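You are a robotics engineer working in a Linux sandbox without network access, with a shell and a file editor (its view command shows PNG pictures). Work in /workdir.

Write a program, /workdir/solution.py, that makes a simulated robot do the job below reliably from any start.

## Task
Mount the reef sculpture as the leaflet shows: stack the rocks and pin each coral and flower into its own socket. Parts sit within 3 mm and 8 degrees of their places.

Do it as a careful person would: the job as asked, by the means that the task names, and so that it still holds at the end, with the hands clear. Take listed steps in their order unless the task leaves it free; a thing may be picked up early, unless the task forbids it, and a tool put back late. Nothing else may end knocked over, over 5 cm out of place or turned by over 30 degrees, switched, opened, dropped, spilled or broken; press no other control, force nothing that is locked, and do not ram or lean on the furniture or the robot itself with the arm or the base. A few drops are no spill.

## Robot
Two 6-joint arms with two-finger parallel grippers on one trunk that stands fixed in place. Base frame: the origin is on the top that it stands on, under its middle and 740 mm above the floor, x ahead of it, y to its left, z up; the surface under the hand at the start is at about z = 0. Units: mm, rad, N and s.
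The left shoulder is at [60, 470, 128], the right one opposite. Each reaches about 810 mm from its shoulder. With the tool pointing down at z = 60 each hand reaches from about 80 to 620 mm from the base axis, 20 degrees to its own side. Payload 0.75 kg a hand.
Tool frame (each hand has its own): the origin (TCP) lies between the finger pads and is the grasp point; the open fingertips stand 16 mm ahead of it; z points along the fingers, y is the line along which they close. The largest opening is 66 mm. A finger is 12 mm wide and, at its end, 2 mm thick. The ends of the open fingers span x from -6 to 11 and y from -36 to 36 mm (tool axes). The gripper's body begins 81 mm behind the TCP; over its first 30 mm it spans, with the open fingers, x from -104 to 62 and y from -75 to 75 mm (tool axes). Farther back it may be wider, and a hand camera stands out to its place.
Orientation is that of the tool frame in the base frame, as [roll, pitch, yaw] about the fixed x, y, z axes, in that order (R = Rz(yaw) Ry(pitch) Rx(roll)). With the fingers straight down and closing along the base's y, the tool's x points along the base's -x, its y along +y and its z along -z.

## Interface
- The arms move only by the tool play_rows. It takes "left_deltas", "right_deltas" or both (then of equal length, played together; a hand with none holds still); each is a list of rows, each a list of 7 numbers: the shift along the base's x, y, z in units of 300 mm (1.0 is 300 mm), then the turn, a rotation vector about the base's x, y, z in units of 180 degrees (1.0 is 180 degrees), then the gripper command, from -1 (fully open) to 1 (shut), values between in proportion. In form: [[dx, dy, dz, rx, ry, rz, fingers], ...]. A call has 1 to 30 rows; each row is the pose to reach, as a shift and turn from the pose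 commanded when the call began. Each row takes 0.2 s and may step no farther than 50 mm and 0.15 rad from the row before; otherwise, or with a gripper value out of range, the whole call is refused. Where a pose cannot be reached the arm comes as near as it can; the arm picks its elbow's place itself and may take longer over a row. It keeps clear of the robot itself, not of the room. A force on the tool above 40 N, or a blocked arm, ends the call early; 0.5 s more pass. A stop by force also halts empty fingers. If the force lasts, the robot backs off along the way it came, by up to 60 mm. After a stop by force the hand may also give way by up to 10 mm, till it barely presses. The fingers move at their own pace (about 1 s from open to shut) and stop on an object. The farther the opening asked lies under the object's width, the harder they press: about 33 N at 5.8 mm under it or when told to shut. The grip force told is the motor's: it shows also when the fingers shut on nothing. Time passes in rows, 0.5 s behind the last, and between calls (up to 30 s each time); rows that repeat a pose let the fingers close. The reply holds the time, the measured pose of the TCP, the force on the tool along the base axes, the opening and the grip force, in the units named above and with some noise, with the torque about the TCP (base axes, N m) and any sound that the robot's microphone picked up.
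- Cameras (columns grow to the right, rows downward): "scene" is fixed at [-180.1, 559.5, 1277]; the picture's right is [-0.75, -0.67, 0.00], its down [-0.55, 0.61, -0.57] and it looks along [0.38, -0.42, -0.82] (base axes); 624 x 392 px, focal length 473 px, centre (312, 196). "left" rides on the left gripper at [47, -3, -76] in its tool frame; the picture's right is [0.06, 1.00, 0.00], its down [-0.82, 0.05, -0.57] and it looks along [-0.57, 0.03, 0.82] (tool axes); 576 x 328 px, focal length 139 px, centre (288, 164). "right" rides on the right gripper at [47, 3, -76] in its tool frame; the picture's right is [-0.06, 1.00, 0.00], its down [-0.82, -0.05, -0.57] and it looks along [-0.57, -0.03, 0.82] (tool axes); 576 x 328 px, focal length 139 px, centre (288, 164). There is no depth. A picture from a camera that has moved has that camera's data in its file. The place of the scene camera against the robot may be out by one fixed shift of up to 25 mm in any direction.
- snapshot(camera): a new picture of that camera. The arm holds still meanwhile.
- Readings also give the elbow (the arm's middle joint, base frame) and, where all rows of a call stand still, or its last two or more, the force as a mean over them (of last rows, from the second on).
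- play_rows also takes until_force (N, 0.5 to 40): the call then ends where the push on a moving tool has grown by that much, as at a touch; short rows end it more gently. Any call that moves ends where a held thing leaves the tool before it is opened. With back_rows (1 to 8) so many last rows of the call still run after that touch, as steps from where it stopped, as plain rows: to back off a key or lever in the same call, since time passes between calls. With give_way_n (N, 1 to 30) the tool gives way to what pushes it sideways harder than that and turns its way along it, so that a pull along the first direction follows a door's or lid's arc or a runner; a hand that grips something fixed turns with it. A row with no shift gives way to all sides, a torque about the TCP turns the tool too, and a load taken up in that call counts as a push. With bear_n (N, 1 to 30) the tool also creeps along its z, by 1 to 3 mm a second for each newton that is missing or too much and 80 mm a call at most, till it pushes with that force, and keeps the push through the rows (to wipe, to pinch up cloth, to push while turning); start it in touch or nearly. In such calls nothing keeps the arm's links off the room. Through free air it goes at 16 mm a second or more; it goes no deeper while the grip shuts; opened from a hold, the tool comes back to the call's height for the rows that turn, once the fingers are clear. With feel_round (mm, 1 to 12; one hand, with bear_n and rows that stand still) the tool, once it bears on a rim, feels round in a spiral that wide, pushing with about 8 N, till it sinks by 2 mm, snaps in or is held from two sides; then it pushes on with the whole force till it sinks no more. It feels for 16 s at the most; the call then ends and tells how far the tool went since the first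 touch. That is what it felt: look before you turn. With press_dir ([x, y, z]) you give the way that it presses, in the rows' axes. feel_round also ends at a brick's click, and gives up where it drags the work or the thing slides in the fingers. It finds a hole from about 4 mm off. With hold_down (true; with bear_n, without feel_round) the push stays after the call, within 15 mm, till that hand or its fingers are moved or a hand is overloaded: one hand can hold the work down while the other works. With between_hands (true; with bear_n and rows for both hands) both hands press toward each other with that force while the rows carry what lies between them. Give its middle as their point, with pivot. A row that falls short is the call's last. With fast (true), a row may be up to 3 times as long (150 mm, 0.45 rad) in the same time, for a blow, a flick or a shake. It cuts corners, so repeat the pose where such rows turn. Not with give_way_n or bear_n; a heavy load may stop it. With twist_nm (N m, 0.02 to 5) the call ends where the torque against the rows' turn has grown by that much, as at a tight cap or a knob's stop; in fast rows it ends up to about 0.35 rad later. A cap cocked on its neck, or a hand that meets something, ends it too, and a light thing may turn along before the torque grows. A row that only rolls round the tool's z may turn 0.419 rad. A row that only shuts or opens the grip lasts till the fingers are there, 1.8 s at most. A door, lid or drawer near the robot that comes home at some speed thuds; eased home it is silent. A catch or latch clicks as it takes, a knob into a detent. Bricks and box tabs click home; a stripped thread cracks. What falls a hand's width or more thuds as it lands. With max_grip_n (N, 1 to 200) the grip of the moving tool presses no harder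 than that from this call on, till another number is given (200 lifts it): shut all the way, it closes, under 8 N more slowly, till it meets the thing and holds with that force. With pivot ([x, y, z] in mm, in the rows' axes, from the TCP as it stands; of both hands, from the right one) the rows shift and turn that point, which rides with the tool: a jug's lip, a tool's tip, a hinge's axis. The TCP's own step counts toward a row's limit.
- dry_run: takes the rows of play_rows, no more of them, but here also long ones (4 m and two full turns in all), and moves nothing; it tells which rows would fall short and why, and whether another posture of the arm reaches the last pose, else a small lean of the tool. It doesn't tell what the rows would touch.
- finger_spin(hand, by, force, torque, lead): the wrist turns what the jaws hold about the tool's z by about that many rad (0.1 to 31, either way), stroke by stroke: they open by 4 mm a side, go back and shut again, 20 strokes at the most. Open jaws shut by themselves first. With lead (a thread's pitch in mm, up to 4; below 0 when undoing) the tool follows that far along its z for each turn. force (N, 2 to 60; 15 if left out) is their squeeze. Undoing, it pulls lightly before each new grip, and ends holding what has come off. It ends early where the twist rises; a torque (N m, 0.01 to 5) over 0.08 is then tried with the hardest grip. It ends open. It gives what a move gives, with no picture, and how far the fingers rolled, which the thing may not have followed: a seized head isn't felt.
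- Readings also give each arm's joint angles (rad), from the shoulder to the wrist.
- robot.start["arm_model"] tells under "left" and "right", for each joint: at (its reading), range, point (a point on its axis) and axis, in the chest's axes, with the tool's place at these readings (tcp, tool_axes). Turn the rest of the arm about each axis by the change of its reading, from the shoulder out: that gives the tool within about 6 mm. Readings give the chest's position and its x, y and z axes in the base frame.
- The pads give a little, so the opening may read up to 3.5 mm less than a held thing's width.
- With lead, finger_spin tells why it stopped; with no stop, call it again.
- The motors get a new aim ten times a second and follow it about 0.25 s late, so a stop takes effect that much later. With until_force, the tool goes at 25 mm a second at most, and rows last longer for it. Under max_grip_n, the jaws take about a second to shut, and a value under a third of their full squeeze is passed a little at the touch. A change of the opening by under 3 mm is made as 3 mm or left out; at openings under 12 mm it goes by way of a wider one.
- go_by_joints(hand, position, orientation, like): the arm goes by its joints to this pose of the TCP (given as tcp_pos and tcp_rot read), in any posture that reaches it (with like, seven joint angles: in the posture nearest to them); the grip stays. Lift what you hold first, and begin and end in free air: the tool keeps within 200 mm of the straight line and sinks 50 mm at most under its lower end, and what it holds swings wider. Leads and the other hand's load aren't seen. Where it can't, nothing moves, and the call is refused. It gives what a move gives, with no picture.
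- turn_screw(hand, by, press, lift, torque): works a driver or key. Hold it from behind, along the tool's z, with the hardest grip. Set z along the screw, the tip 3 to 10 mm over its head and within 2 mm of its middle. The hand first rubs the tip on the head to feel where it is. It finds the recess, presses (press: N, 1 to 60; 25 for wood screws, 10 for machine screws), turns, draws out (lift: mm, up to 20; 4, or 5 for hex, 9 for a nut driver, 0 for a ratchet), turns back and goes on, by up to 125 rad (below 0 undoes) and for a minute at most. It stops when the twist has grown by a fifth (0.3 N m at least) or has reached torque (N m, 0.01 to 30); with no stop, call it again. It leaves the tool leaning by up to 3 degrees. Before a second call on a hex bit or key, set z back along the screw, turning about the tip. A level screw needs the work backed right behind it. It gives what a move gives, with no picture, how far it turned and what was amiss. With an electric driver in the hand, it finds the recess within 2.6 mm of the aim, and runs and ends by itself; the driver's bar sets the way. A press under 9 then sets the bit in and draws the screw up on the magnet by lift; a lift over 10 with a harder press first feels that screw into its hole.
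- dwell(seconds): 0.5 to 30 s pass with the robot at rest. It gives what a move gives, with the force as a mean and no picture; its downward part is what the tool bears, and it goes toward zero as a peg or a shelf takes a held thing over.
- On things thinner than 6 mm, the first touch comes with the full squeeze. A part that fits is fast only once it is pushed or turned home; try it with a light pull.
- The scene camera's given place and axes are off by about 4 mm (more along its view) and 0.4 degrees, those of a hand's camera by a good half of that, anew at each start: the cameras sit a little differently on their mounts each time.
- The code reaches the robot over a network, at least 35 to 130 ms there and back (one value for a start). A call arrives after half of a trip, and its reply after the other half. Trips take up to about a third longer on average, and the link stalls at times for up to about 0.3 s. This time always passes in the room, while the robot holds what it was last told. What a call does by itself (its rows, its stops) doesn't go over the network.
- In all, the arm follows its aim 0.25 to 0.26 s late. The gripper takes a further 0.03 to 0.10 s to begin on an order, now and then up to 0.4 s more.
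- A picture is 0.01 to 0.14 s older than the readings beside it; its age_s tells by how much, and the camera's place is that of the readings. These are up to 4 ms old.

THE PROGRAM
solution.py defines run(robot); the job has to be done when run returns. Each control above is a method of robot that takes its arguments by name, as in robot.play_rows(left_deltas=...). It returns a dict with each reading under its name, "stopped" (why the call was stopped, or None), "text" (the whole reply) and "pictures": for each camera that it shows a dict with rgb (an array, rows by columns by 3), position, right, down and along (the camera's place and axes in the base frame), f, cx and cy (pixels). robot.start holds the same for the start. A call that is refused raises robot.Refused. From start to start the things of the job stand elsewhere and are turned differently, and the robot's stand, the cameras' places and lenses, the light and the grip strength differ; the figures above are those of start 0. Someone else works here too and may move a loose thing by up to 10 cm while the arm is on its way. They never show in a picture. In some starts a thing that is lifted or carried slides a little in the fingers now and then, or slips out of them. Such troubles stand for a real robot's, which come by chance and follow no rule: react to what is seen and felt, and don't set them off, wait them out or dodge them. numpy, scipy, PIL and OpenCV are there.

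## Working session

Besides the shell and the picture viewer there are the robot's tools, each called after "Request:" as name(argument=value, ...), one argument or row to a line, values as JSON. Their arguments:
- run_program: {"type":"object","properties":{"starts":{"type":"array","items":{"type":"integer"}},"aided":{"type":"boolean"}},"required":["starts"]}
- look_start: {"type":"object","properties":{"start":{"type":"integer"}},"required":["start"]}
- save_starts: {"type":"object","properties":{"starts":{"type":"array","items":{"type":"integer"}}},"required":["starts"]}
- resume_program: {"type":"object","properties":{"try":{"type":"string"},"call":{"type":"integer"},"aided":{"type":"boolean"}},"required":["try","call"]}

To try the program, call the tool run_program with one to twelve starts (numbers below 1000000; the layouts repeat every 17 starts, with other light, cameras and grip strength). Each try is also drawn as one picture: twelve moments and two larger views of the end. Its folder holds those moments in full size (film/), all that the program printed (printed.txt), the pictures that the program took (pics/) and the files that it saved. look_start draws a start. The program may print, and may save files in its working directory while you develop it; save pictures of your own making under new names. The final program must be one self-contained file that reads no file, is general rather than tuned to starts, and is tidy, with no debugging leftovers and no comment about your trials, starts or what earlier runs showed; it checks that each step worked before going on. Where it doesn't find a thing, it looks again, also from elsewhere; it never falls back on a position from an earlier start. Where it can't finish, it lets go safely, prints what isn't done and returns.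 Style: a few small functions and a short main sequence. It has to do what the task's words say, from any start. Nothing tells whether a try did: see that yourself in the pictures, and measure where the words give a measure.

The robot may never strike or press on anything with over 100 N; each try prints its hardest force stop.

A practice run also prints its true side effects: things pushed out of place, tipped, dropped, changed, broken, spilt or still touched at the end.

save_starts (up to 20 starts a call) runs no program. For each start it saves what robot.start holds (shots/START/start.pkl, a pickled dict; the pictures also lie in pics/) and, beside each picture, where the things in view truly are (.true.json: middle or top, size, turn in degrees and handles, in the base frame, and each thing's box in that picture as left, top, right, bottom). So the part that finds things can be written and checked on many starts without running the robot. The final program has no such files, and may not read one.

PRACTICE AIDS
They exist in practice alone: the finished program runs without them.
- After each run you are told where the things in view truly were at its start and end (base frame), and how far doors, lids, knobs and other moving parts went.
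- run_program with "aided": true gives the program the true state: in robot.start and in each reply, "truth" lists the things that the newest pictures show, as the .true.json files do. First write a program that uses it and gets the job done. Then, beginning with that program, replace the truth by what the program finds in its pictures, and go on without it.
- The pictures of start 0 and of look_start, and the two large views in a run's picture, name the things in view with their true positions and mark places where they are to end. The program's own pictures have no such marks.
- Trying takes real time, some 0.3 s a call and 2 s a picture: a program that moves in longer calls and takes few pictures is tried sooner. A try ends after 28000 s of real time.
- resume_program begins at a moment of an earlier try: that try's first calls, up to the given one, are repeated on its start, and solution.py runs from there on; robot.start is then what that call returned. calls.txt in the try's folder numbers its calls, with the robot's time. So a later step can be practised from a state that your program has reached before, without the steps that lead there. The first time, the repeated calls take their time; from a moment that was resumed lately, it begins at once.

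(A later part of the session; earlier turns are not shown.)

```bash
cd /workdir; cat src/40_part.py src/45_leaflet.py src/50_scene.py
```

```text
# ---------------------------------------------------------------- finding the pose of a part by its outline

PIN = 13.0
COLLAR = np.array([[PIN, 7.5], [21.0, 7.5]])
# Height, where the wide part of the head begins, its width, where it is gripped and the tilts at which it can lie.
SIZES = {"rose": (34, 22, 32, 31, (58, 90)), "dahlia": (38, 22, 32, 32, (58, 90)), "coral": (41, 32, 32, 37.5, (66,)),
         "frill": (39, 30, 32, 36, (64,)), "sponge": (50, 35, 32, 44, (68, 90)), "lily": (38, 22, 36, 31, (54, 90))}
# The look of a head: how ragged its edge and how dense it is, then height and radius of three circles around it.
HEADS = {"rose": (2.4, 0.9, 22, 7.8, 25.8, 15, 29.1, 12.2), "dahlia": (2.7, 1, 22, 8.1, 25.5, 13.2, 34.1, 9.1),
         "coral": (5.5, 0.9, 22, 6.3, 30.4, 10.5, 34.2, 10.2), "frill": (2.6, 1, 23.8, 6.9, 31, 15.7, 36.5, 10.8),
         "sponge": (3.5, 1, 22.5, 9.3, 35.3, 15.4, 42.2, 12), "lily": (6.3, 0.8, 22.6, 6.2, 29.8, 10.4, 37.2, 14.7)}
PATCH = grid(0, 33, 1.2)[..., :2]


class Part(Thing):
    """A coral or flower; its pose is that of the tip of its pin, with z towards its head."""
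    turns = np.arange(0, 360, 10) * DEG
    entry = PIN

    def __init__(self, kind, place, axes):
        self.name, self.place, self.axes = kind, place, axes
        self.height, self.neck, self.width, self.grip, self.rest_tilts = SIZES[kind]

    def holds(self):
        return ([self.hold(0, pitch * DEG, self.grip) for pitch in (-30, -15, 0, 12, 21, 30, 36, 42, 50, 60, 70, 80, 90, 100)]
                + [self.hold(0, pitch * DEG, self.height - 13) for pitch in (140, 150)])

    def solids(self):
        return [column(self.at(self.height * UP), self.axes, self.width / 2, self.height - self.neck),
                column(self.at(self.neck * UP), self.axes, 8.5, self.neck - PIN),
                column(self.at(PIN * UP), self.axes, 3, PIN)]

    def middle(self):
        return self.at((self.height + 17) / 2 * UP)

    def refit(self, scene, views, spread):
        """Refines its pose; tells whether it is there."""
        outlines, before = scene.outlines(views, self), self.pose
        agreement = fit_outlines(outlines, self, spread, (4, 4)) if outlines else 0.0
        note("      fit", self.name, agreement, within(before, self.pose)[0], turn_of(within(before, self.pose)[1]) / DEG)  #D
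        return agreement > 0.4


class Outline:
    """The tint and brass around a part in one picture, and what the part should look like there."""

    def __init__(self, view, part, ground, others, rocks):
        self.eye, self.range, self.ground = view.eye, norm(part.middle() - view.eye), ground
        self.ragged, self.dense, self.head = *HEADS[part.name][:2], np.reshape(HEADS[part.name][2:], (3, 2))
        centre = part.at(0.55 * part.height * UP)
        along = unit(centre - view.eye)
        across = unit(np.cross(along, part.axes[:, 2] + [1e-3, 0, 0]))
        self.frame, self.depth = np.column_stack([across, np.cross(along, across), along]), norm(centre - view.eye)
        self.blur = 0.5 + self.range / 160
        colours, seen = view.sample(centre + PATCH @ self.frame[:, :2].T)
        seen &= self.beside(others) > 0
        tint, plain = tinted(colours, view.arm.grey, TINTS[part.name]), self.beside([])
        if part.name == "lily":    # as pale as the rocks; before them, and between the fingers, only its pin tells
            tint, plain = standing_out(colours, view.arm.grey), self.beside(rocks)
            if view.arm.held is part:
                seen, plain = seen & (self.beside([column(part.at(14 * UP), part.axes, 8, 18)]) == 0), 0 * plain
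        self.shown = np.maximum(tint * plain, brassy(colours, view.arm.grey))[seen]
        self.plain, self.reach = plain[seen], np.float32(AROUND @ PATCH[seen].T)

    def beside(self, solids):
        """Which pixels these solids leave free."""
        free = np.ones(PATCH.shape[:2], np.uint8)
        for solid in solids:
            local = (solid.rim() - self.eye) @ self.frame
            at = (local[:, :2] / np.maximum(local[:, 2:], 10) * self.depth - PATCH[0, 0]) / 1.2
            cv2.fillConvexPoly(free, cv2.convexHull(at[:, ::-1].astype(np.int32)), 0)
        return free

    def cover(self, tip, axis, circles, blur):
        local = (tip + circles[:, :1] * axis - self.eye) @ self.frame
        spans = circles[:, 1:] * np.sqrt(np.maximum(1 - (AROUND @ (axis @ self.frame[:, :2])) ** 2, 1e-4))
        bounds = ((local[:, :2] @ AROUND.T + spans) * self.depth / local[:, 2:]).max(0)
        return 0.5 - 0.5 * np.tanh((self.reach - np.float32(bounds)[:, None]).max(0) * (1.5 / blur))

    def drawn(self, tip, axis):
        body = np.maximum(self.cover(tip, axis, COLLAR, self.blur),
                          self.dense * self.cover(tip, axis, self.head, np.hypot(self.blur, self.ragged)))
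        bare = max(self.ground - tip[2], 0)
        if bare > PIN - 2:
            return body * self.plain
        pin = self.cover(tip, axis, np.array([[bare, 1.2], [bare + 2, 2.9], [PIN, 2.9]]), self.blur)
        return body * self.plain + 0.8 * pin * (1 - body)

    def trust(self, tip, axis):
        """The collar and pin have a plain shape; a head's edge counts for less."""
        head = self.cover(tip, axis, self.head[1:] + [0, self.ragged + 2], 2.0)
        return (2.0 - head * (2.0 - min(2.4 / self.ragged, 1.0))) / self.blur


def fit_outlines(outlines, part, spread, rounds=(3, 3)):
    """Refines a part's pose, given the spread of its shift and turn.  Returns the share of its outline that agrees."""
    lever = (part.neck + part.height) / 2
    pivot, axes = part.at(lever * UP), part.axes

    def pose(x):
        now = turned(spread[3:, 3:] @ x[3:]) @ axes
        return pivot + spread[:3, :3] @ x[:3] - now[:, 2] * lever, now

    def misfit(x):
        tip, now = pose(x)
        return np.concatenate([o.drawn(tip, now[:, 2]) - o.shown for o in outlines]) * trust

    x = np.zeros(6)
    trust = np.concatenate([np.full(len(o.shown), 1.0 / o.blur) for o in outlines])
    for count in rounds:
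        x = adjust(misfit, 6, count, x)
        part.pose = pose(x)
        trust = np.concatenate([o.trust(part.place, part.axes[:, 2]) for o in outlines])
    drawn = np.concatenate([o.drawn(part.place, part.axes[:, 2]) / o.blur for o in outlines])
    shown = np.concatenate([o.shown / o.blur for o in outlines])
    return drawn @ shown / (drawn @ drawn + shown @ shown - drawn @ shown + 1e-6)


def outlines_of(views, part, fixed, rocks, parts):
    """The part's outlines in those of the pictures that have it in plain sight, nearest first."""
    found, ground = [], ground_under(fixed, part.middle())
    for view in sorted(views, key=lambda v: norm(v.eye - part.middle())):
        sight_line = np.linspace(part.at(19 * UP), view.eye, 40)[1:]
        if view.sample(grid(part.middle(), 8, 4))[1].all() and all(s.gap(sight_line).min() > 0 for s in fixed):
            hiding = [o.solids()[0] for o in parts if o is not part and norm(o.place - part.place) < 150 and (
                TINTS[o.name] in (TINTS[part.name], "yellow") or norm(o.middle() - view.eye) < norm(part.middle() - view.eye))]
            outline = Outline(view, part, ground, hiding, rocks)
            found += [outline] if outline.shown.size > 120 else []
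        if len(found) == 5 or (len(found) >= 3 and found[-1].range > 260):
            break
    return found


def is_covered(views, socket):
    """Whether close pictures from the side show neither a socket's ring nor a pin that stands out of it."""
    bare = []
    for view in views:
        colours, seen = view.sample(grid(socket + 3 * UP, 18, 1.2))
        if seen[8:-8, 8:-8].all() and norm(view.eye - socket) < 200 and unit(view.eye - socket)[2] < 0.8:
            brass = brassy(colours, view.arm.grey)[11:-11, 11:-11].mean()
            bare.append(brass > 0.15 or ring_near([view], socket) is not None)
            note("      covered", brass, bare[-1])  #D
    return sum(bare) < len(bare) / 2


def resting_poses(part, middle, ground):
    """The ways in which a part can rest with its middle about here."""
    ways = [(0.0, 0.0, ground - PIN)] * int(ground > 5) + [(0.0, 0.0, ground), (0.0, np.pi, ground + part.height)]
    for yaw, tilt in product(range(0, 360, 30), part.rest_tilts):
        ways.append((yaw * DEG, tilt * DEG, ground + (part.width / 2 if tilt == 90 else 2.5)))
    for yaw, tilt, height in ways:
        axes = rot_z(yaw) @ rot_y(tilt)
        tip = middle - axes[:, 2] * (part.height + 17) / 2
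        if abs(tip[2] - height) < 12:
            yield np.r_[tip[:2], height], axes


def at_rest(thing, shift):
    """The spread of a resting thing's pose.  A part that lies may also turn on the table."""
    turn = 0.02 if isinstance(thing, Rock) else 0.25 * (abs(thing.axes[2, 2]) < 0.9)
    return np.diag([shift, shift, 0.3, 0.003, 0.003, turn])


def identify(outlines, part, ground):
    """Finds how a part rests, from a rough idea of its middle.  Returns the share of tint that agrees."""
    def tried(pose, rounds):
        part.pose = pose
        return fit_outlines(outlines, part, at_rest(part, 5), rounds), part.pose

    def best(trials, count):
        return sorted(trials, key=lambda t: -t[0])[:count]

    poses = list(resting_poses(part, part.middle(), ground))
    if not poses or not outlines:
        return 0.0
    rough = best([tried(pose, (1,)) for pose in poses], 6)
    trials = best([tried(pose, (2, 3)) for _, pose in rough], 6)
    note("   ", part.name, [(round(a, 2), round(np.arccos(p[1][2, 2]) / DEG)) for a, p in trials[:4]]) if outlines[0].range < 150 else 0  #D
    agreement, part.pose = trials[0]
    return agreement


# ---------------------------------------------------------------- the boards and the leaflet

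BOARD_HALF = np.array([159.0, 120.0])


def find_boards(views, furniture):
    """The two boards that hold the kit: rectangles darker and redder than the table."""
    def board_tint(rgb, grey):
        red, blue, light = chroma(rgb, grey)
        return np.clip(0.75 * red + 0.66 * blue - 0.1 * light, -0.06, 0.14)

    plane = table_map(BOARD_TOP, 2.0)
    score = cv2.blur(overhead(views, plane, board_tint), (3, 3))
    score = np.minimum(score - np.percentile(score, 30), 0.08)
    for solid in furniture:
        score[solid.gap(plane) < 30] = 0
    edge = np.array([(s, t) for t in np.linspace(-0.9, 0.9, 13) for s in (-1, 1)])
    edge = np.vstack([edge, edge[:, ::-1]])
    marks = np.vstack([np.c_[edge * BOARD_HALF + np.trunc(edge) * out, 0 * edge[:, 0]] for out in (-4, -12, 4, 12)])
    boards = []
    for _ in range(2):
        contrast, place, axes = best_layout(score, plane, marks, np.arange(-6, 6.1, 0.5) * DEG,
                                            np.repeat([1, 1, -1, -1], len(edge)))
        note("board", contrast, place, heading(axes[:, 0]) / DEG)  #D
        if contrast < 0.008:
            raise Trouble("a board is not in sight")
        boards.append(Solid(place, axes, BOARD_HALF, BOARD_TOP))
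        score[boards[-1].gap(plane - UP) < 0] = 0
    return boards


def disc_kind(rgb, grey):
    """The kind of part that a disc of the leaflet stands for."""
    red, blue, _ = (np.median(c) for c in chroma(rgb, grey))
    if np.hypot(red, blue) < 0.12:
        return "lily"
    hues = {"rose": 25, "coral": -5, "dahlia": -78, "frill": -145, "sponge": 135}
    return max(hues, key=lambda kind: np.cos(hues[kind] * DEG - np.arctan2(blue, red)))


def read_leaflet(views, spots, marks):
    """The room that the leaflet takes up, and the kind of part that its plan shows at each of these marks."""
    discs = np.array([place for kind, place, _ in spots if place[2] > 70 and kind != "lily"])
    if len(discs) < 8:
        raise Trouble("the leaflet is not in sight")
    centre = np.median(discs, 0)
    x, y, z = (discs - centre).T
    shift, skew, lean = adjust(lambda p: (x - 30 * p[0] - p[1] * y - p[2] * z) / 3, 3, 10)
    normal = unit(np.array([-1, skew, lean]))
    left = unit(np.cross(normal, UP))
    axes = np.column_stack([np.cross(left, normal), left, normal])
    sheet = grid(0, (170, 280), 2.0) @ axes.T + centre + [30 * shift, 0, 0]
    pictures = [(view, *view.sample(sheet)) for view in views if unit(view.eye - centre) @ normal > 0.6]
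    colourful = sum(seen * ramp(np.hypot(*chroma(rgb, view.arm.grey)[:2]), 0.1, 0.3) for view, rgb, seen in pictures)
    colourful = cv2.blur(colourful / np.maximum(sum(seen for _, _, seen in pictures), 1), (9, 9))
    signs = np.where(marks.any(1), 1, -1)
    between = (marks[:, None] + marks)[np.triu(abs(norm(marks[:, None] - marks, axis=2) - 66) < 8)] / 2
    _, centre, _ = best_layout(colourful, sheet, np.vstack([marks, between]), [0.0], np.r_[signs, [-1] * len(between)])
    kinds = []
    for mark in marks:
        disc = (np.c_[AROUND, 0 * AROUND[:, 0]][None] * 13 + mark) @ axes.T + centre
        shown = sorted(((norm(v.eye - disc[0, 0]), v, *v.sample(disc)) for v, _, _ in pictures), key=lambda s: s[0])
        votes = [disc_kind(rgb, view.arm.grey) for _, view, rgb, seen in shown if seen.all()][:5]
        if not votes:
            raise Trouble("a part of the leaflet is not in sight")
        kinds.append(max(votes, key=votes.count))
        note(mark[:2], votes) if len(set(votes)) > 1 else None  #D
    note("leaflet", centre, normal, "".join(k[0] for k in kinds))  #D
    middle = centre - 70 * left
    return [Solid(middle + 3 * axes[:, 0] + 2 * normal, axes, (155, 214), 170)], kinds


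# ---------------------------------------------------------------- what is where

# Places to look from: x, distance from the middle, z, and the tool's yaw towards the middle and pitch.
LOOKOUTS = [
    (180, 200, 170, 30, -20), (180, 160, 170, 0, -20), (140, 200, 170, -30, -20), (260, 240, 170, -90, -20),
    (330, 450, 170, -70, 30), (400, 330, 170, -45, 35), (280, 0, 200, 20, 40), (300, 60, 190, 10, 12),
    (430, 230, 190, 20, 30), (340, 120, 180, 70, 25), (380, 40, 190, 100, 15), (380, 150, 190, 110, 35),
    (270, 330, 170, 130, 15), (220, 360, 170, 150, -20), (220, 480, 170, 120, -20), (220, 480, 170, 90, -20),
    (460, 440, 170, 90, -20), (460, 440, 170, 120, -20), (540, 360, 170, 150, -20), (580, 440, 170, 90, -20),
    (620, 400, 200, 30, 20), (620, 400, 200, 0, 20), (540, 400, 170, -60, -20), (470, 430, 200, -10, 28)]


class Seat:
    """Where a thing of one kind belongs on a rock."""

    def __init__(self, name, rock, point):
        self.name, self.rock, self.point = name, rock, point
        self.thing = self.chosen = None    # what sits in it, and what was last taken for it
        self.misses = self.lays = 0

    @property
    def pose(self):
        return self.rock.at(self.point), self.rock.axes


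class Scene:
    def __init__(self, robot):
        self.arms = [Arm(robot, side) for side in ("left", "right")]
        self.rocks = self.base, self.middle, self.peak = Base(), MiddleRock(), PeakRock()
        self.seats = [Seat(top.name, below, top.height * UP) for below, top in zip(self.rocks, self.rocks[1:])]
        self.parts, self.boards, self.leaflet = [], [], []
        self.surveys = 0
        self.fresh = False    # whether the table was surveyed since a thing was last taken
        self.furniture = [Solid([340, 0, TABLE_TOP], np.eye(3), (900, 900), 200), column(1300 * UP, np.eye(3), 50, 1300)]
        self.furniture += self.feet()

    def feet(self):
        return [column(np.r_[(arm.shoulder + arm.errors[6:9])[:2], z], np.eye(3), r, z)
                for arm in self.arms for r, z in ((108, 22), (72, 170))]

    def things(self):
        held = [arm.held for arm in self.arms]
        return [t for t in [*self.rocks, *self.parts] if t.place is not None and t not in held]

    def solids(self, *without):
        return self.furniture + self.boards + self.leaflet + [s for t in self.things() if t not in without for s in t.solids()]

    def outlines(self, views, part):
        rocks = [t.solids()[0] for t in self.things() if isinstance(t, Rock)]
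        parts = [t for t in self.things() if isinstance(t, Part)]
        return outlines_of(views, part, self.furniture[:1] + self.boards + self.leaflet + rocks, rocks, parts)

    def identify(self, views, part):
        ground = ground_under(self.solids(*self.parts), part.middle())
        return identify(self.outlines(views, part), part, ground)

    def move_with(self, rock, before):
        """What is mounted on a rock follows it from the pose that it had."""
        for seat in self.seats:
            if seat.rock is rock and seat.thing:
                was = seat.thing.pose
                seat.thing.pose = beyond(rock.pose, within(before, was))
                self.move_with(seat.thing, was)

    def learn_kit(self, views):
        """Finds what stays as it is: the arms' errors, the cameras' colours, the boards and the plan."""
        calibrate(self.arms, views)
        np.save("cal.npy", [arm.errors for arm in self.arms])  #D
        self.furniture[2:] = self.feet()
        find_rock(views, self.base, [PLATE_TOP])
        for arm in self.arms:
            samples = [v.sample(grid(self.base.place, 25, 5)) for v in views if v.arm is arm]
            arm.grey = np.median(np.vstack([rgb[seen] for rgb, seen in samples]), 0)
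        self.boards = find_boards(views, self.furniture[1:])
        sockets = [(rock, socket) for rock in self.rocks for socket in rock.sockets]
        self.leaflet, kinds = read_leaflet(views, coloured_spots(views), np.array([s for _, s in sockets]))
        self.seats[2:] = [Seat(kind, rock, socket - PIN * UP) for kind, (rock, socket) in zip(kinds, sockets)]

    def locate_base(self, views, spots):
        before = self.base.pose
        find_rock(views, self.base, [PLATE_TOP], spots)
        gold = [overhead(views, grid(self.base.at(self.base.label * [s, s, 1]), 9, 3),
                         lambda rgb, grey: tinted(rgb, grey, "yellow")).mean() for s in (1, -1)]
        if gold[1] > gold[0] + 0.05:
            self.base.axes = self.base.axes @ rot_z(np.pi)
        self.move_with(self.base, before)

    def locate_rocks(self, views):
        for k, rock in enumerate(self.rocks):
            if k and not rock.mounted:
                floors = [BOARD_TOP, TABLE_TOP] + [below.place[2] for below in self.rocks[:k]]
                find_rock(views, rock, floors, taken=[below.at(s) for below in self.rocks[:k] for s in below.sockets])

    def locate_parts(self, views, spots):
        self.parts = [t for t in self.parts if t.mounted or t not in self.things()]
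        fixed, found = self.solids(*self.parts), []
        for kind, place, votes in sorted(spots, key=lambda s: -s[2]):
            height = place[2] - ground_under(fixed, place + 10 * UP)
            if (-3 < height < 45 and norm(place - self.base.at(self.base.label)) > 12
                    and all(s.gap(place) > 6 for s in self.leaflet + self.furniture[1:])
                    and all(norm(t.middle() - place) > 20 for t in self.things() if isinstance(t, Part))):
                found.append(Part(kind, place - Part(kind, np.zeros(3), np.eye(3)).middle(), np.eye(3)))
                self.parts.append(found[-1])
        agreement = {part: self.identify(views, part) for part in found}
        for part in sorted(found, key=agreement.get):
            wanted = sum(seat.name == part.name for seat in self.seats)
            note(part.name, part.place, round(np.arccos(part.axes[2, 2]) / DEG), round(heading(part.axes[:, 2]) / DEG), agreement[part])  #D
            if agreement[part] < 0.2 or sum(t.name == part.name for t in self.parts) > wanted:
                note("   dropped")  #D
                self.parts.remove(part)

    def locate(self, views):
        """Finds everything anew; while a hand is full, only the base."""
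        if not self.leaflet:
            self.learn_kit(views)
        spots = coloured_spots(views)
        self.locate_base(views, spots)
        if not any(arm.held for arm in self.arms):
            self.locate_rocks(views)
            self.locate_parts(views, spots)
```

```bash
cd /workdir; cat src/60_plan.py src/90_main.py
```

```text
# ---------------------------------------------------------------- keeping clear

# Balls that fill the hand, in the tool frame: x, y, z and radius.  Finger balls are for a shut gripper.
FINGER_BALLS = np.array([(1 + x * (5.5 + 0.34 * d), side * y, 16 - d, 0.03 * d) for d in (0, 5, 10, 16, 23, 32, 46, 65)
                         for x in (-1, 0, 1) for y in (0.01 + 0.07 * d, 2 + 0.41 * d) for side in (-1, 1)])
BODY_BALLS = np.array([(x, y, -84, 16) for x in (-7, 7) for y in range(-66, 67, 22)] + [
    (52, 0, -82, 15), (30, 0, -85, 10), (-85, -10, -116, 30), (-85, 10, -116, 30), (-50, 0, -125, 18),
    (0, 0, -120, 34), (0, 0, -160, 48), (0, 0, -200, 50)])
ENOUGH = 7.0


def hand_balls(opening):
    return np.vstack([FINGER_BALLS + np.sign(FINGER_BALLS) * [0, opening / 2, 0, 0], BODY_BALLS])


def balls_of(arm):
    """The hand as it is, with what it carries."""
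    balls = hand_balls(max(arm.width, arm.opening))
    for solid in arm.held.moved(arm.hold).solids() if arm.held else []:
        balls = np.vstack([balls, np.pad(solid.rim(), [(0, 0), (0, 1)])])
    return balls


def hidden(solids, point, eyes, margin):
    """Whether the solids that do not bear a point hide it from each of these eyes."""
    lines = np.linspace(point, eyes, 50)[1:]
    return np.any([(solid.gap(lines) < margin).any(0) for solid in solids if solid.gap(point) > margin + 1], 0)


def clearance(arm, stations, balls, solids, enough=ENOUGH):
    """The least gap between the solids and the hand or forearm, at each of these readings."""
    points = []
    for q in stations:
        place, axes = arm.pose(q)
        forearm = (rot_z(q[0] + arm.errors[0]) @ rot_y(q[1] + q[2]))[:, 2]
        points.append(place + np.vstack([balls[:, :3] @ axes.T, -HAND * axes[:, 2] - np.outer([60, 120, 180, 240], forearm)]))
    points, radii = np.array(points), np.r_[balls[:, 3], 45, 45, 45, 45]
    gaps = np.full(len(points), enough)
    for solid in solids:
        near = solid.gap(points[:, 0]) < 430
        if near.any():
            gaps[near] = np.minimum(gaps[near], (solid.gap(points[near]) - radii).min(1))
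    return gaps


def strain(q):
    """How awkward a posture is, on the scale of a clearance."""
    ends = 3 * ramp(q[2], 0.85, 0.55) + 5 * ramp(q[2], 0.62, 0.4) + 5 * ramp(np.minimum(q - LOWEST, HIGHEST - q).min(), 0.1, 0)
    cramped = 2 * ramp(q[4], 0.5, 0.25) + (6 * ramp(legroom(q), 16, -3) if q[2] > 2.2 else 0)
    return ends + cramped + 0.6 * abs(q[3]) + 0.25 * abs(q[5]) - 0.4 * q[2]


def rate(arm, poses, balls, solids, rise=35.0):
    """How good each pose of the tool is, to be come to from above."""
    scores = np.full(len(poses), -np.inf)
    stations = {k: arm.joints(*pose) for k, pose in enumerate(poses) if pose[1][2, 2] < -0.3}
    stations = {k: q for k, q in stations.items() if allowed(q) and allowed(arm.joints(poses[k][0] + rise * UP, poses[k][1]))}
    if stations:
        for (k, q), gap in zip(stations.items(), clearance(arm, stations.values(), balls, solids)):
            if gap > 0.3:
                scores[k] = gap - max(3 - gap, 0) - strain(q) - 15 * abs(poses[k][1][2, 1]) - 4 * arm.has_failed(q)
    return scores


def raised(arm, q, rise, pull=0.0):
    """Readings that have the tool higher up and pulled in, and nearer still where the arm is too short."""
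    place, axes = arm.pose(q)
    high = arm.joints(place + rise * UP - pull * rot_z(q[0])[:, 0], axes)
    stretch = max(BEND + 0.35 - high[2], 0)
    return np.clip(high + [0, -stretch / 2, stretch, 0, 0, 0], LOWEST + 0.01, HIGHEST - 0.01)


def route(scene, arm, goal):
    """Readings that lead to the goal over everything on the table."""
    balls, solids = balls_of(arm), scene.solids()

    def room(*stations):
        points = [np.linspace(a, b, int(max(norm(arm.pose(a)[0] - arm.pose(b)[0]), 250 * abs(a - b).max()) / 12) + 2)
                  for a, b in zip(stations, stations[1:])]
        points = np.vstack(points)
        feet = min(legroom(q) if q[2] > 2.2 else 20 for q in points)
        return min(clearance(arm, points, balls, solids, 20.0).min(), feet + 10)

    def ways_out(q):
        ways = [[raised(arm, q, rise)] for rise in (20, 60, 100, 150, 210)]
        ways += [[raised(arm, q, rise), raised(arm, q, rise + 60, pull)] for rise in (60, 150) for pull in (140, -90)]
        least = min(room(q, q), 6) - 3
        return [way for way in ways if room(q, *way) >= least] or ways[:3]

    if room(arm.q, goal) >= 18:
        return [goal]
    hub = arm.joints([290, 250 * arm.sign, 280], tool(-0.7 * arm.sign, 0))
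    pairs = sorted(product(enumerate(ways_out(arm.q)), enumerate(ways_out(goal))), key=lambda p: p[0][0] + p[1][0])
    best = -np.inf, None
    for via, ((_, out), (_, back)) in product(([], [hub]), pairs):
        best = max(best, (room(out[-1], *via, back[-1]), out + via + back[::-1] + [goal]), key=lambda way: way[0])
        if best[0] >= 18:
            break
    if best[0] > 1:
        return best[1]
    raise Trouble(f"the {arm.side} arm finds no free way")


# ---------------------------------------------------------------- choosing grips

OPEN_BY, RELEASE_BY = 14.0, 9.0    # how much wider than a thing the fingers are before and after they hold it


def best_of(scores, choices):
    k = int(np.argmax(scores))
    return scores[k], choices[k]


def plan_pick(scene, arm, thing, hold, pose):
    """Score and pose (turned about its axis, if it is round) in which to take a thing."""
    turns = [(pose[0], pose[1] @ rot_z(turn)) for turn in thing.turns]
    balls = hand_balls(min(thing.width + OPEN_BY, WIDE))
    return best_of(rate(arm, [holder(p, hold) for p in turns], balls, scene.solids(thing)), turns)


def plan_seat(scene, arm, thing, hold, seat):
    """Score, turn about the seat's axis and the height above the seat at which to let go."""
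    place, axes = seat.pose
    lean = np.degrees(np.arctan2(-hold[1][0, 2], -hold[1][2, 2]))
    part = isinstance(thing, Part)
    if part and not -35 < lean < 66:
        return -np.inf, None
    ways = list(product(thing.turns, (0.0, 3.0, 6.0) if part else (0.0,)))
    poses = [holder((place + short * UP, axes @ rot_z(turn)), hold) for turn, short in ways]
    scores = rate(arm, poses, hand_balls(min(thing.width + RELEASE_BY, WIDE)), scene.solids(thing), 45.0)
    return best_of(scores - [0.5 * short for _, short in ways] - 0.06 * abs(lean - 38) * part, ways)


def laid(part, spot, yaw, tilt):
    """The pose of a part that touches the table at this tilt, its neck over a spot."""
    axes = rot_z(yaw * DEG) @ rot_y(tilt * DEG)
    lowest = min(solid.rim()[:, 2].min() for solid in Part(part.name, np.zeros(3), axes).solids())
    return np.r_[(spot - part.neck * axes[:, 2])[:2], TABLE_TOP - lowest], axes


def resting_places(scene, part, seat):
    """Scores, spots and headings on the table from which a part can go straight into its seat."""
    solids = scene.solids(part)
    spots = grid([260, 0, 12], (160, 500), 20).reshape(-1, 3)
    room = np.min([solid.gap(spots) for solid in solids[1:]], 0)
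    chosen = []
    for spot in sorted(spots[room > 45], key=lambda spot: abs(spot[1]) + 0.3 * abs(spot[0] - 150)):
        if len(chosen) < 9 and all(norm(spot - other) > 55 for other in chosen):
            chosen.append(spot)
    rests = list(product(chosen, range(0, 360, 20)))
    grips = [(plan_seat(scene, arm, part, hold, seat)[0], arm, hold) for arm in scene.arms for hold in part.holds()[3:10]]
    scores = np.full(len(rests), np.inf)
    for tilt in part.rest_tilts:
        poses, best = [laid(part, *rest, tilt) for rest in rests], np.full(len(rests), -np.inf)
        for onward, arm, hold in grips:
            if onward > -np.inf:
                taking = rate(arm, [holder(pose, hold) for pose in poses], hand_balls(part.width + OPEN_BY), solids)
                best = np.maximum(best, np.minimum(onward, taking))
        scores = np.minimum(scores, best if tilt == part.rest_tilts[0] else np.maximum(best, scores - 4))
    return [(scores[k], rests[k]) for k in np.argsort(-scores)[:60] if scores[k] > -np.inf]


def plan_lay(scene, arm, part, hold, rests):
    """Score and pose in which to let go of a part."""
    if not rests:
        return -np.inf, None
    ways = list(product(rests, (part.rest_tilts[0], 80, 100)))
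    poses = [laid(part, *rest, tilt) for (_, rest), tilt in ways]
    onward = [score - 0.03 * (tilt - part.rest_tilts[0]) for (score, _), tilt in ways]
    laying = rate(arm, [holder(pose, hold) for pose in poses], hand_balls(part.width + OPEN_BY), scene.solids(part))
    return best_of(np.minimum(laying, onward) + 0.2 * np.maximum(laying, onward) - 1, poses)


def plan_grip(scene, thing, seat):
    """The arm, hold and pose in which to take a thing: for its seat, or else for laying it down better."""
    picks = [(*plan_pick(scene, arm, thing, hold, thing.pose), arm, hold) for arm in scene.arms for hold in thing.holds()]
    picks = [pick for pick in picks if pick[0] > -np.inf]
    if not picks:
        raise Trouble(f"the {thing.name} cannot be gripped where it is")
    onward = [plan_seat(scene, arm, thing, hold, seat)[0] for _, _, arm, hold in picks]
    if isinstance(thing, Part) and max(min(a, pick[0]) for a, pick in zip(onward, picks)) < 3:
        rests = resting_places(scene, thing, seat)
        onward = [max(a, plan_lay(scene, arm, thing, hold, rests)[0] - 2 - 2 * seat.lays)
                  for a, (_, _, arm, hold) in zip(onward, picks)]
    score, (_, pose, arm, hold) = best_of([min(a, pick[0]) + 0.3 * max(a, pick[0]) for a, pick in zip(onward, picks)], picks)
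    note("grip", thing.name, arm.side, "score", score, "pick", _, "hold", np.degrees(np.arctan2(-hold[1][0, 2], -hold[1][2, 2])))  #D
    if score == -np.inf:
        raise Trouble(f"no grip brings the {thing.name} to its place")
    return arm, hold, pose


def plan_looks(scene, arm, thing, count):
    """Readings for close pictures of a thing from sides that differ."""
    point = thing.middle()
    poses = [(point - axes @ [28, 0, depth], axes) for depth in (55, 85) for yaw in range(0, 360, 20)
             for axes in [tool(yaw * DEG, pitch * DEG) for pitch in (-35, -10, 15, 40, 60)]]
    stations = [q for q in (arm.joints(*pose) for pose in poses) if allowed(q) and not arm.has_failed(q)]
    if not stations:
        return []
    stations = np.array(stations)[clearance(arm, stations, hand_balls(WIDE), scene.solids(), 20.0) > 15]
    eyes = np.array([beyond(arm.pose(q), arm.lens())[0] for q in stations]).reshape(-1, 3)
    plain = ~hidden(scene.solids(thing), point, eyes, 2)
    stations, eyes = stations[plain], eyes[plain]
    sides = unit(eyes - point)
    merit = -0.07 * np.array([strain(q) for q in stations]) - norm(eyes - point, axis=1) / 400
    merit -= 0.4 * sides[:, 2] * isinstance(thing, Part)
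    chosen, apart, last = [], np.full(len(stations), 0.9), arm.q
    while len(chosen) < count and len(stations) and apart.max() > 0.25:
        k = np.argmax(np.where(apart > 0.25, merit + apart - 0.12 * abs(stations - last).max(1), -np.inf))
        apart = np.minimum(apart, norm(sides - sides[k], axis=1))
        chosen.append(last := stations[k])
    return chosen
# ---------------------------------------------------------------- the job

PATIENCE = 8    # how many steps may go wrong


def share_out(scene, kind):
    """Pairs the free seats and the loose parts of one kind, so that these travel least sideways."""
    seats = [seat for seat in scene.seats if seat.name == kind and not seat.thing]
    parts = [part for part in scene.parts if part.name == kind and not part.mounted]
    cost = [[(seat.pose[0][1] - part.place[1]) ** 2 - 1e7 * (seat.chosen is part)
             + 1e5 * astray(scene, part) * norm(seat.pose[0] - part.place) for part in parts] for seat in seats]
    return [(seats[i], parts[j]) for i, j in zip(*linear_sum_assignment(np.reshape(cost, (len(seats), len(parts)))))]


def astray(scene, part):
    """Whether a loose part lies on the sculpture, in the way of others."""
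    return any(rock.solids()[0].gap(part.middle()) < 30 and part.middle()[2] > rock.place[2] for rock in scene.rocks)


def next_job(scene):
    """A seat and its thing.  Rocks first, then the sockets from below and from the far side; what gave trouble waits."""
    for seat, rock in zip(scene.seats, scene.rocks[1:]):
        if not seat.thing:
            return seat, rock
    jobs = [job for kind in TINTS for job in share_out(scene, kind)]
    if not jobs:
        raise Trouble("a part is not in sight")
    return min(jobs, key=lambda job: (job[0].misses // 3, not astray(scene, job[1]), job[0].chosen is not job[1],
                                      scene.rocks.index(job[0].rock), -job[0].point[0]))


def deliver(scene, arm, seat, regrip):
    """Mounts the held thing, or puts it down for a better grip."""
    thing = arm.held
    score, way = plan_seat(scene, arm, thing, arm.hold, seat)
    note("seat plan", score, way)  #D
    if score < -8 or regrip:
        return put_down(scene, arm, seat)
    set_in(scene, arm, seat, *way)
    if not (isinstance(thing, Part) and thing.name != "lily" and is_seated(scene, thing, seat, [arm.look()])
            or is_seated(scene, thing, seat, look_around(scene, thing))):
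        raise Trouble(f"the {thing.name} does not sit right")


def inspect(scene):
    """Looks the finished sculpture over from close by."""
    views = []
    for seat in reversed(scene.seats[2:]):
        if sum(outline.range < 160 for outline in scene.outlines(views, seat.thing)) < 2 or seat.name == "lily":
            views += look_around(scene, seat.thing, 2)
    faults = [seat.name for seat in scene.seats[2:] if not is_seated(scene, seat.thing, seat, views)]
    if faults:
        raise Trouble(f"out of place: {', '.join(faults)}")


def back_off(scene):
    """After trouble: frees empty fingers and lifts the hands."""
    for arm in scene.arms:
        if arm.held and arm.width < arm.held.width - 12:
            arm.held = None
        if not arm.held and arm.opening < 1:
            arm.grip(min(max(arm.width + OPEN_BY, 46), WIDE))
        place, axes = arm.pose()
        if place[2] < 150:
            arm.creep(place + 25 * UP, axes, 6.0)
            arm.travel([raised(arm, arm.q, rise) for rise in np.linspace(0, 175 - place[2], 4)[1:]])


def finish(scene, seat):
    """Puts down what is still held, parks the arms and tells what is not done."""
    for arm in scene.arms:
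        with suppress(Trouble):
            if arm.held:
                put_down(scene, arm, seat)
    for arm in scene.arms * 2:
        with suppress(Trouble):
            park(scene, arm)
    missing = [seat.name for seat in scene.seats if not seat.thing] + ["corals and flowers"] * (not scene.leaflet)
    print("Not mounted: " + ", ".join(missing) if missing else "The sculpture is mounted.")


def run(robot):
    scene = Scene(robot)
    for arm in scene.arms:
        arm.anchor()
    lost, seat, misses, patience = True, None, 0, PATIENCE
    while patience > 0:
        try:
            if lost:
                back_off(scene)
                survey(scene)
                lost = False
            dump(scene)  #D
            full = [arm for arm in scene.arms if arm.held]
            if full:
                deliver(scene, full[0], seat, regrip=misses > 1)
            elif all(seat.thing for seat in scene.seats):
                inspect(scene)
                break
            else:
                (seat, thing), misses = next_job(scene), 0
                note("=====", seat.name, seat.rock.name, seat.point)  #D
                patience -= seat.lays > 1
                pick(scene, thing, seat)
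        except Trouble as trouble:
            note("TROUBLE", trouble)  #D
            dump(scene)  #D
            lost, misses, patience = True, misses + 1, patience - 1
            if seat:
                seat.misses += 1
    finish(scene, seat)
    robot.snapshot(camera="scene")  #D
```

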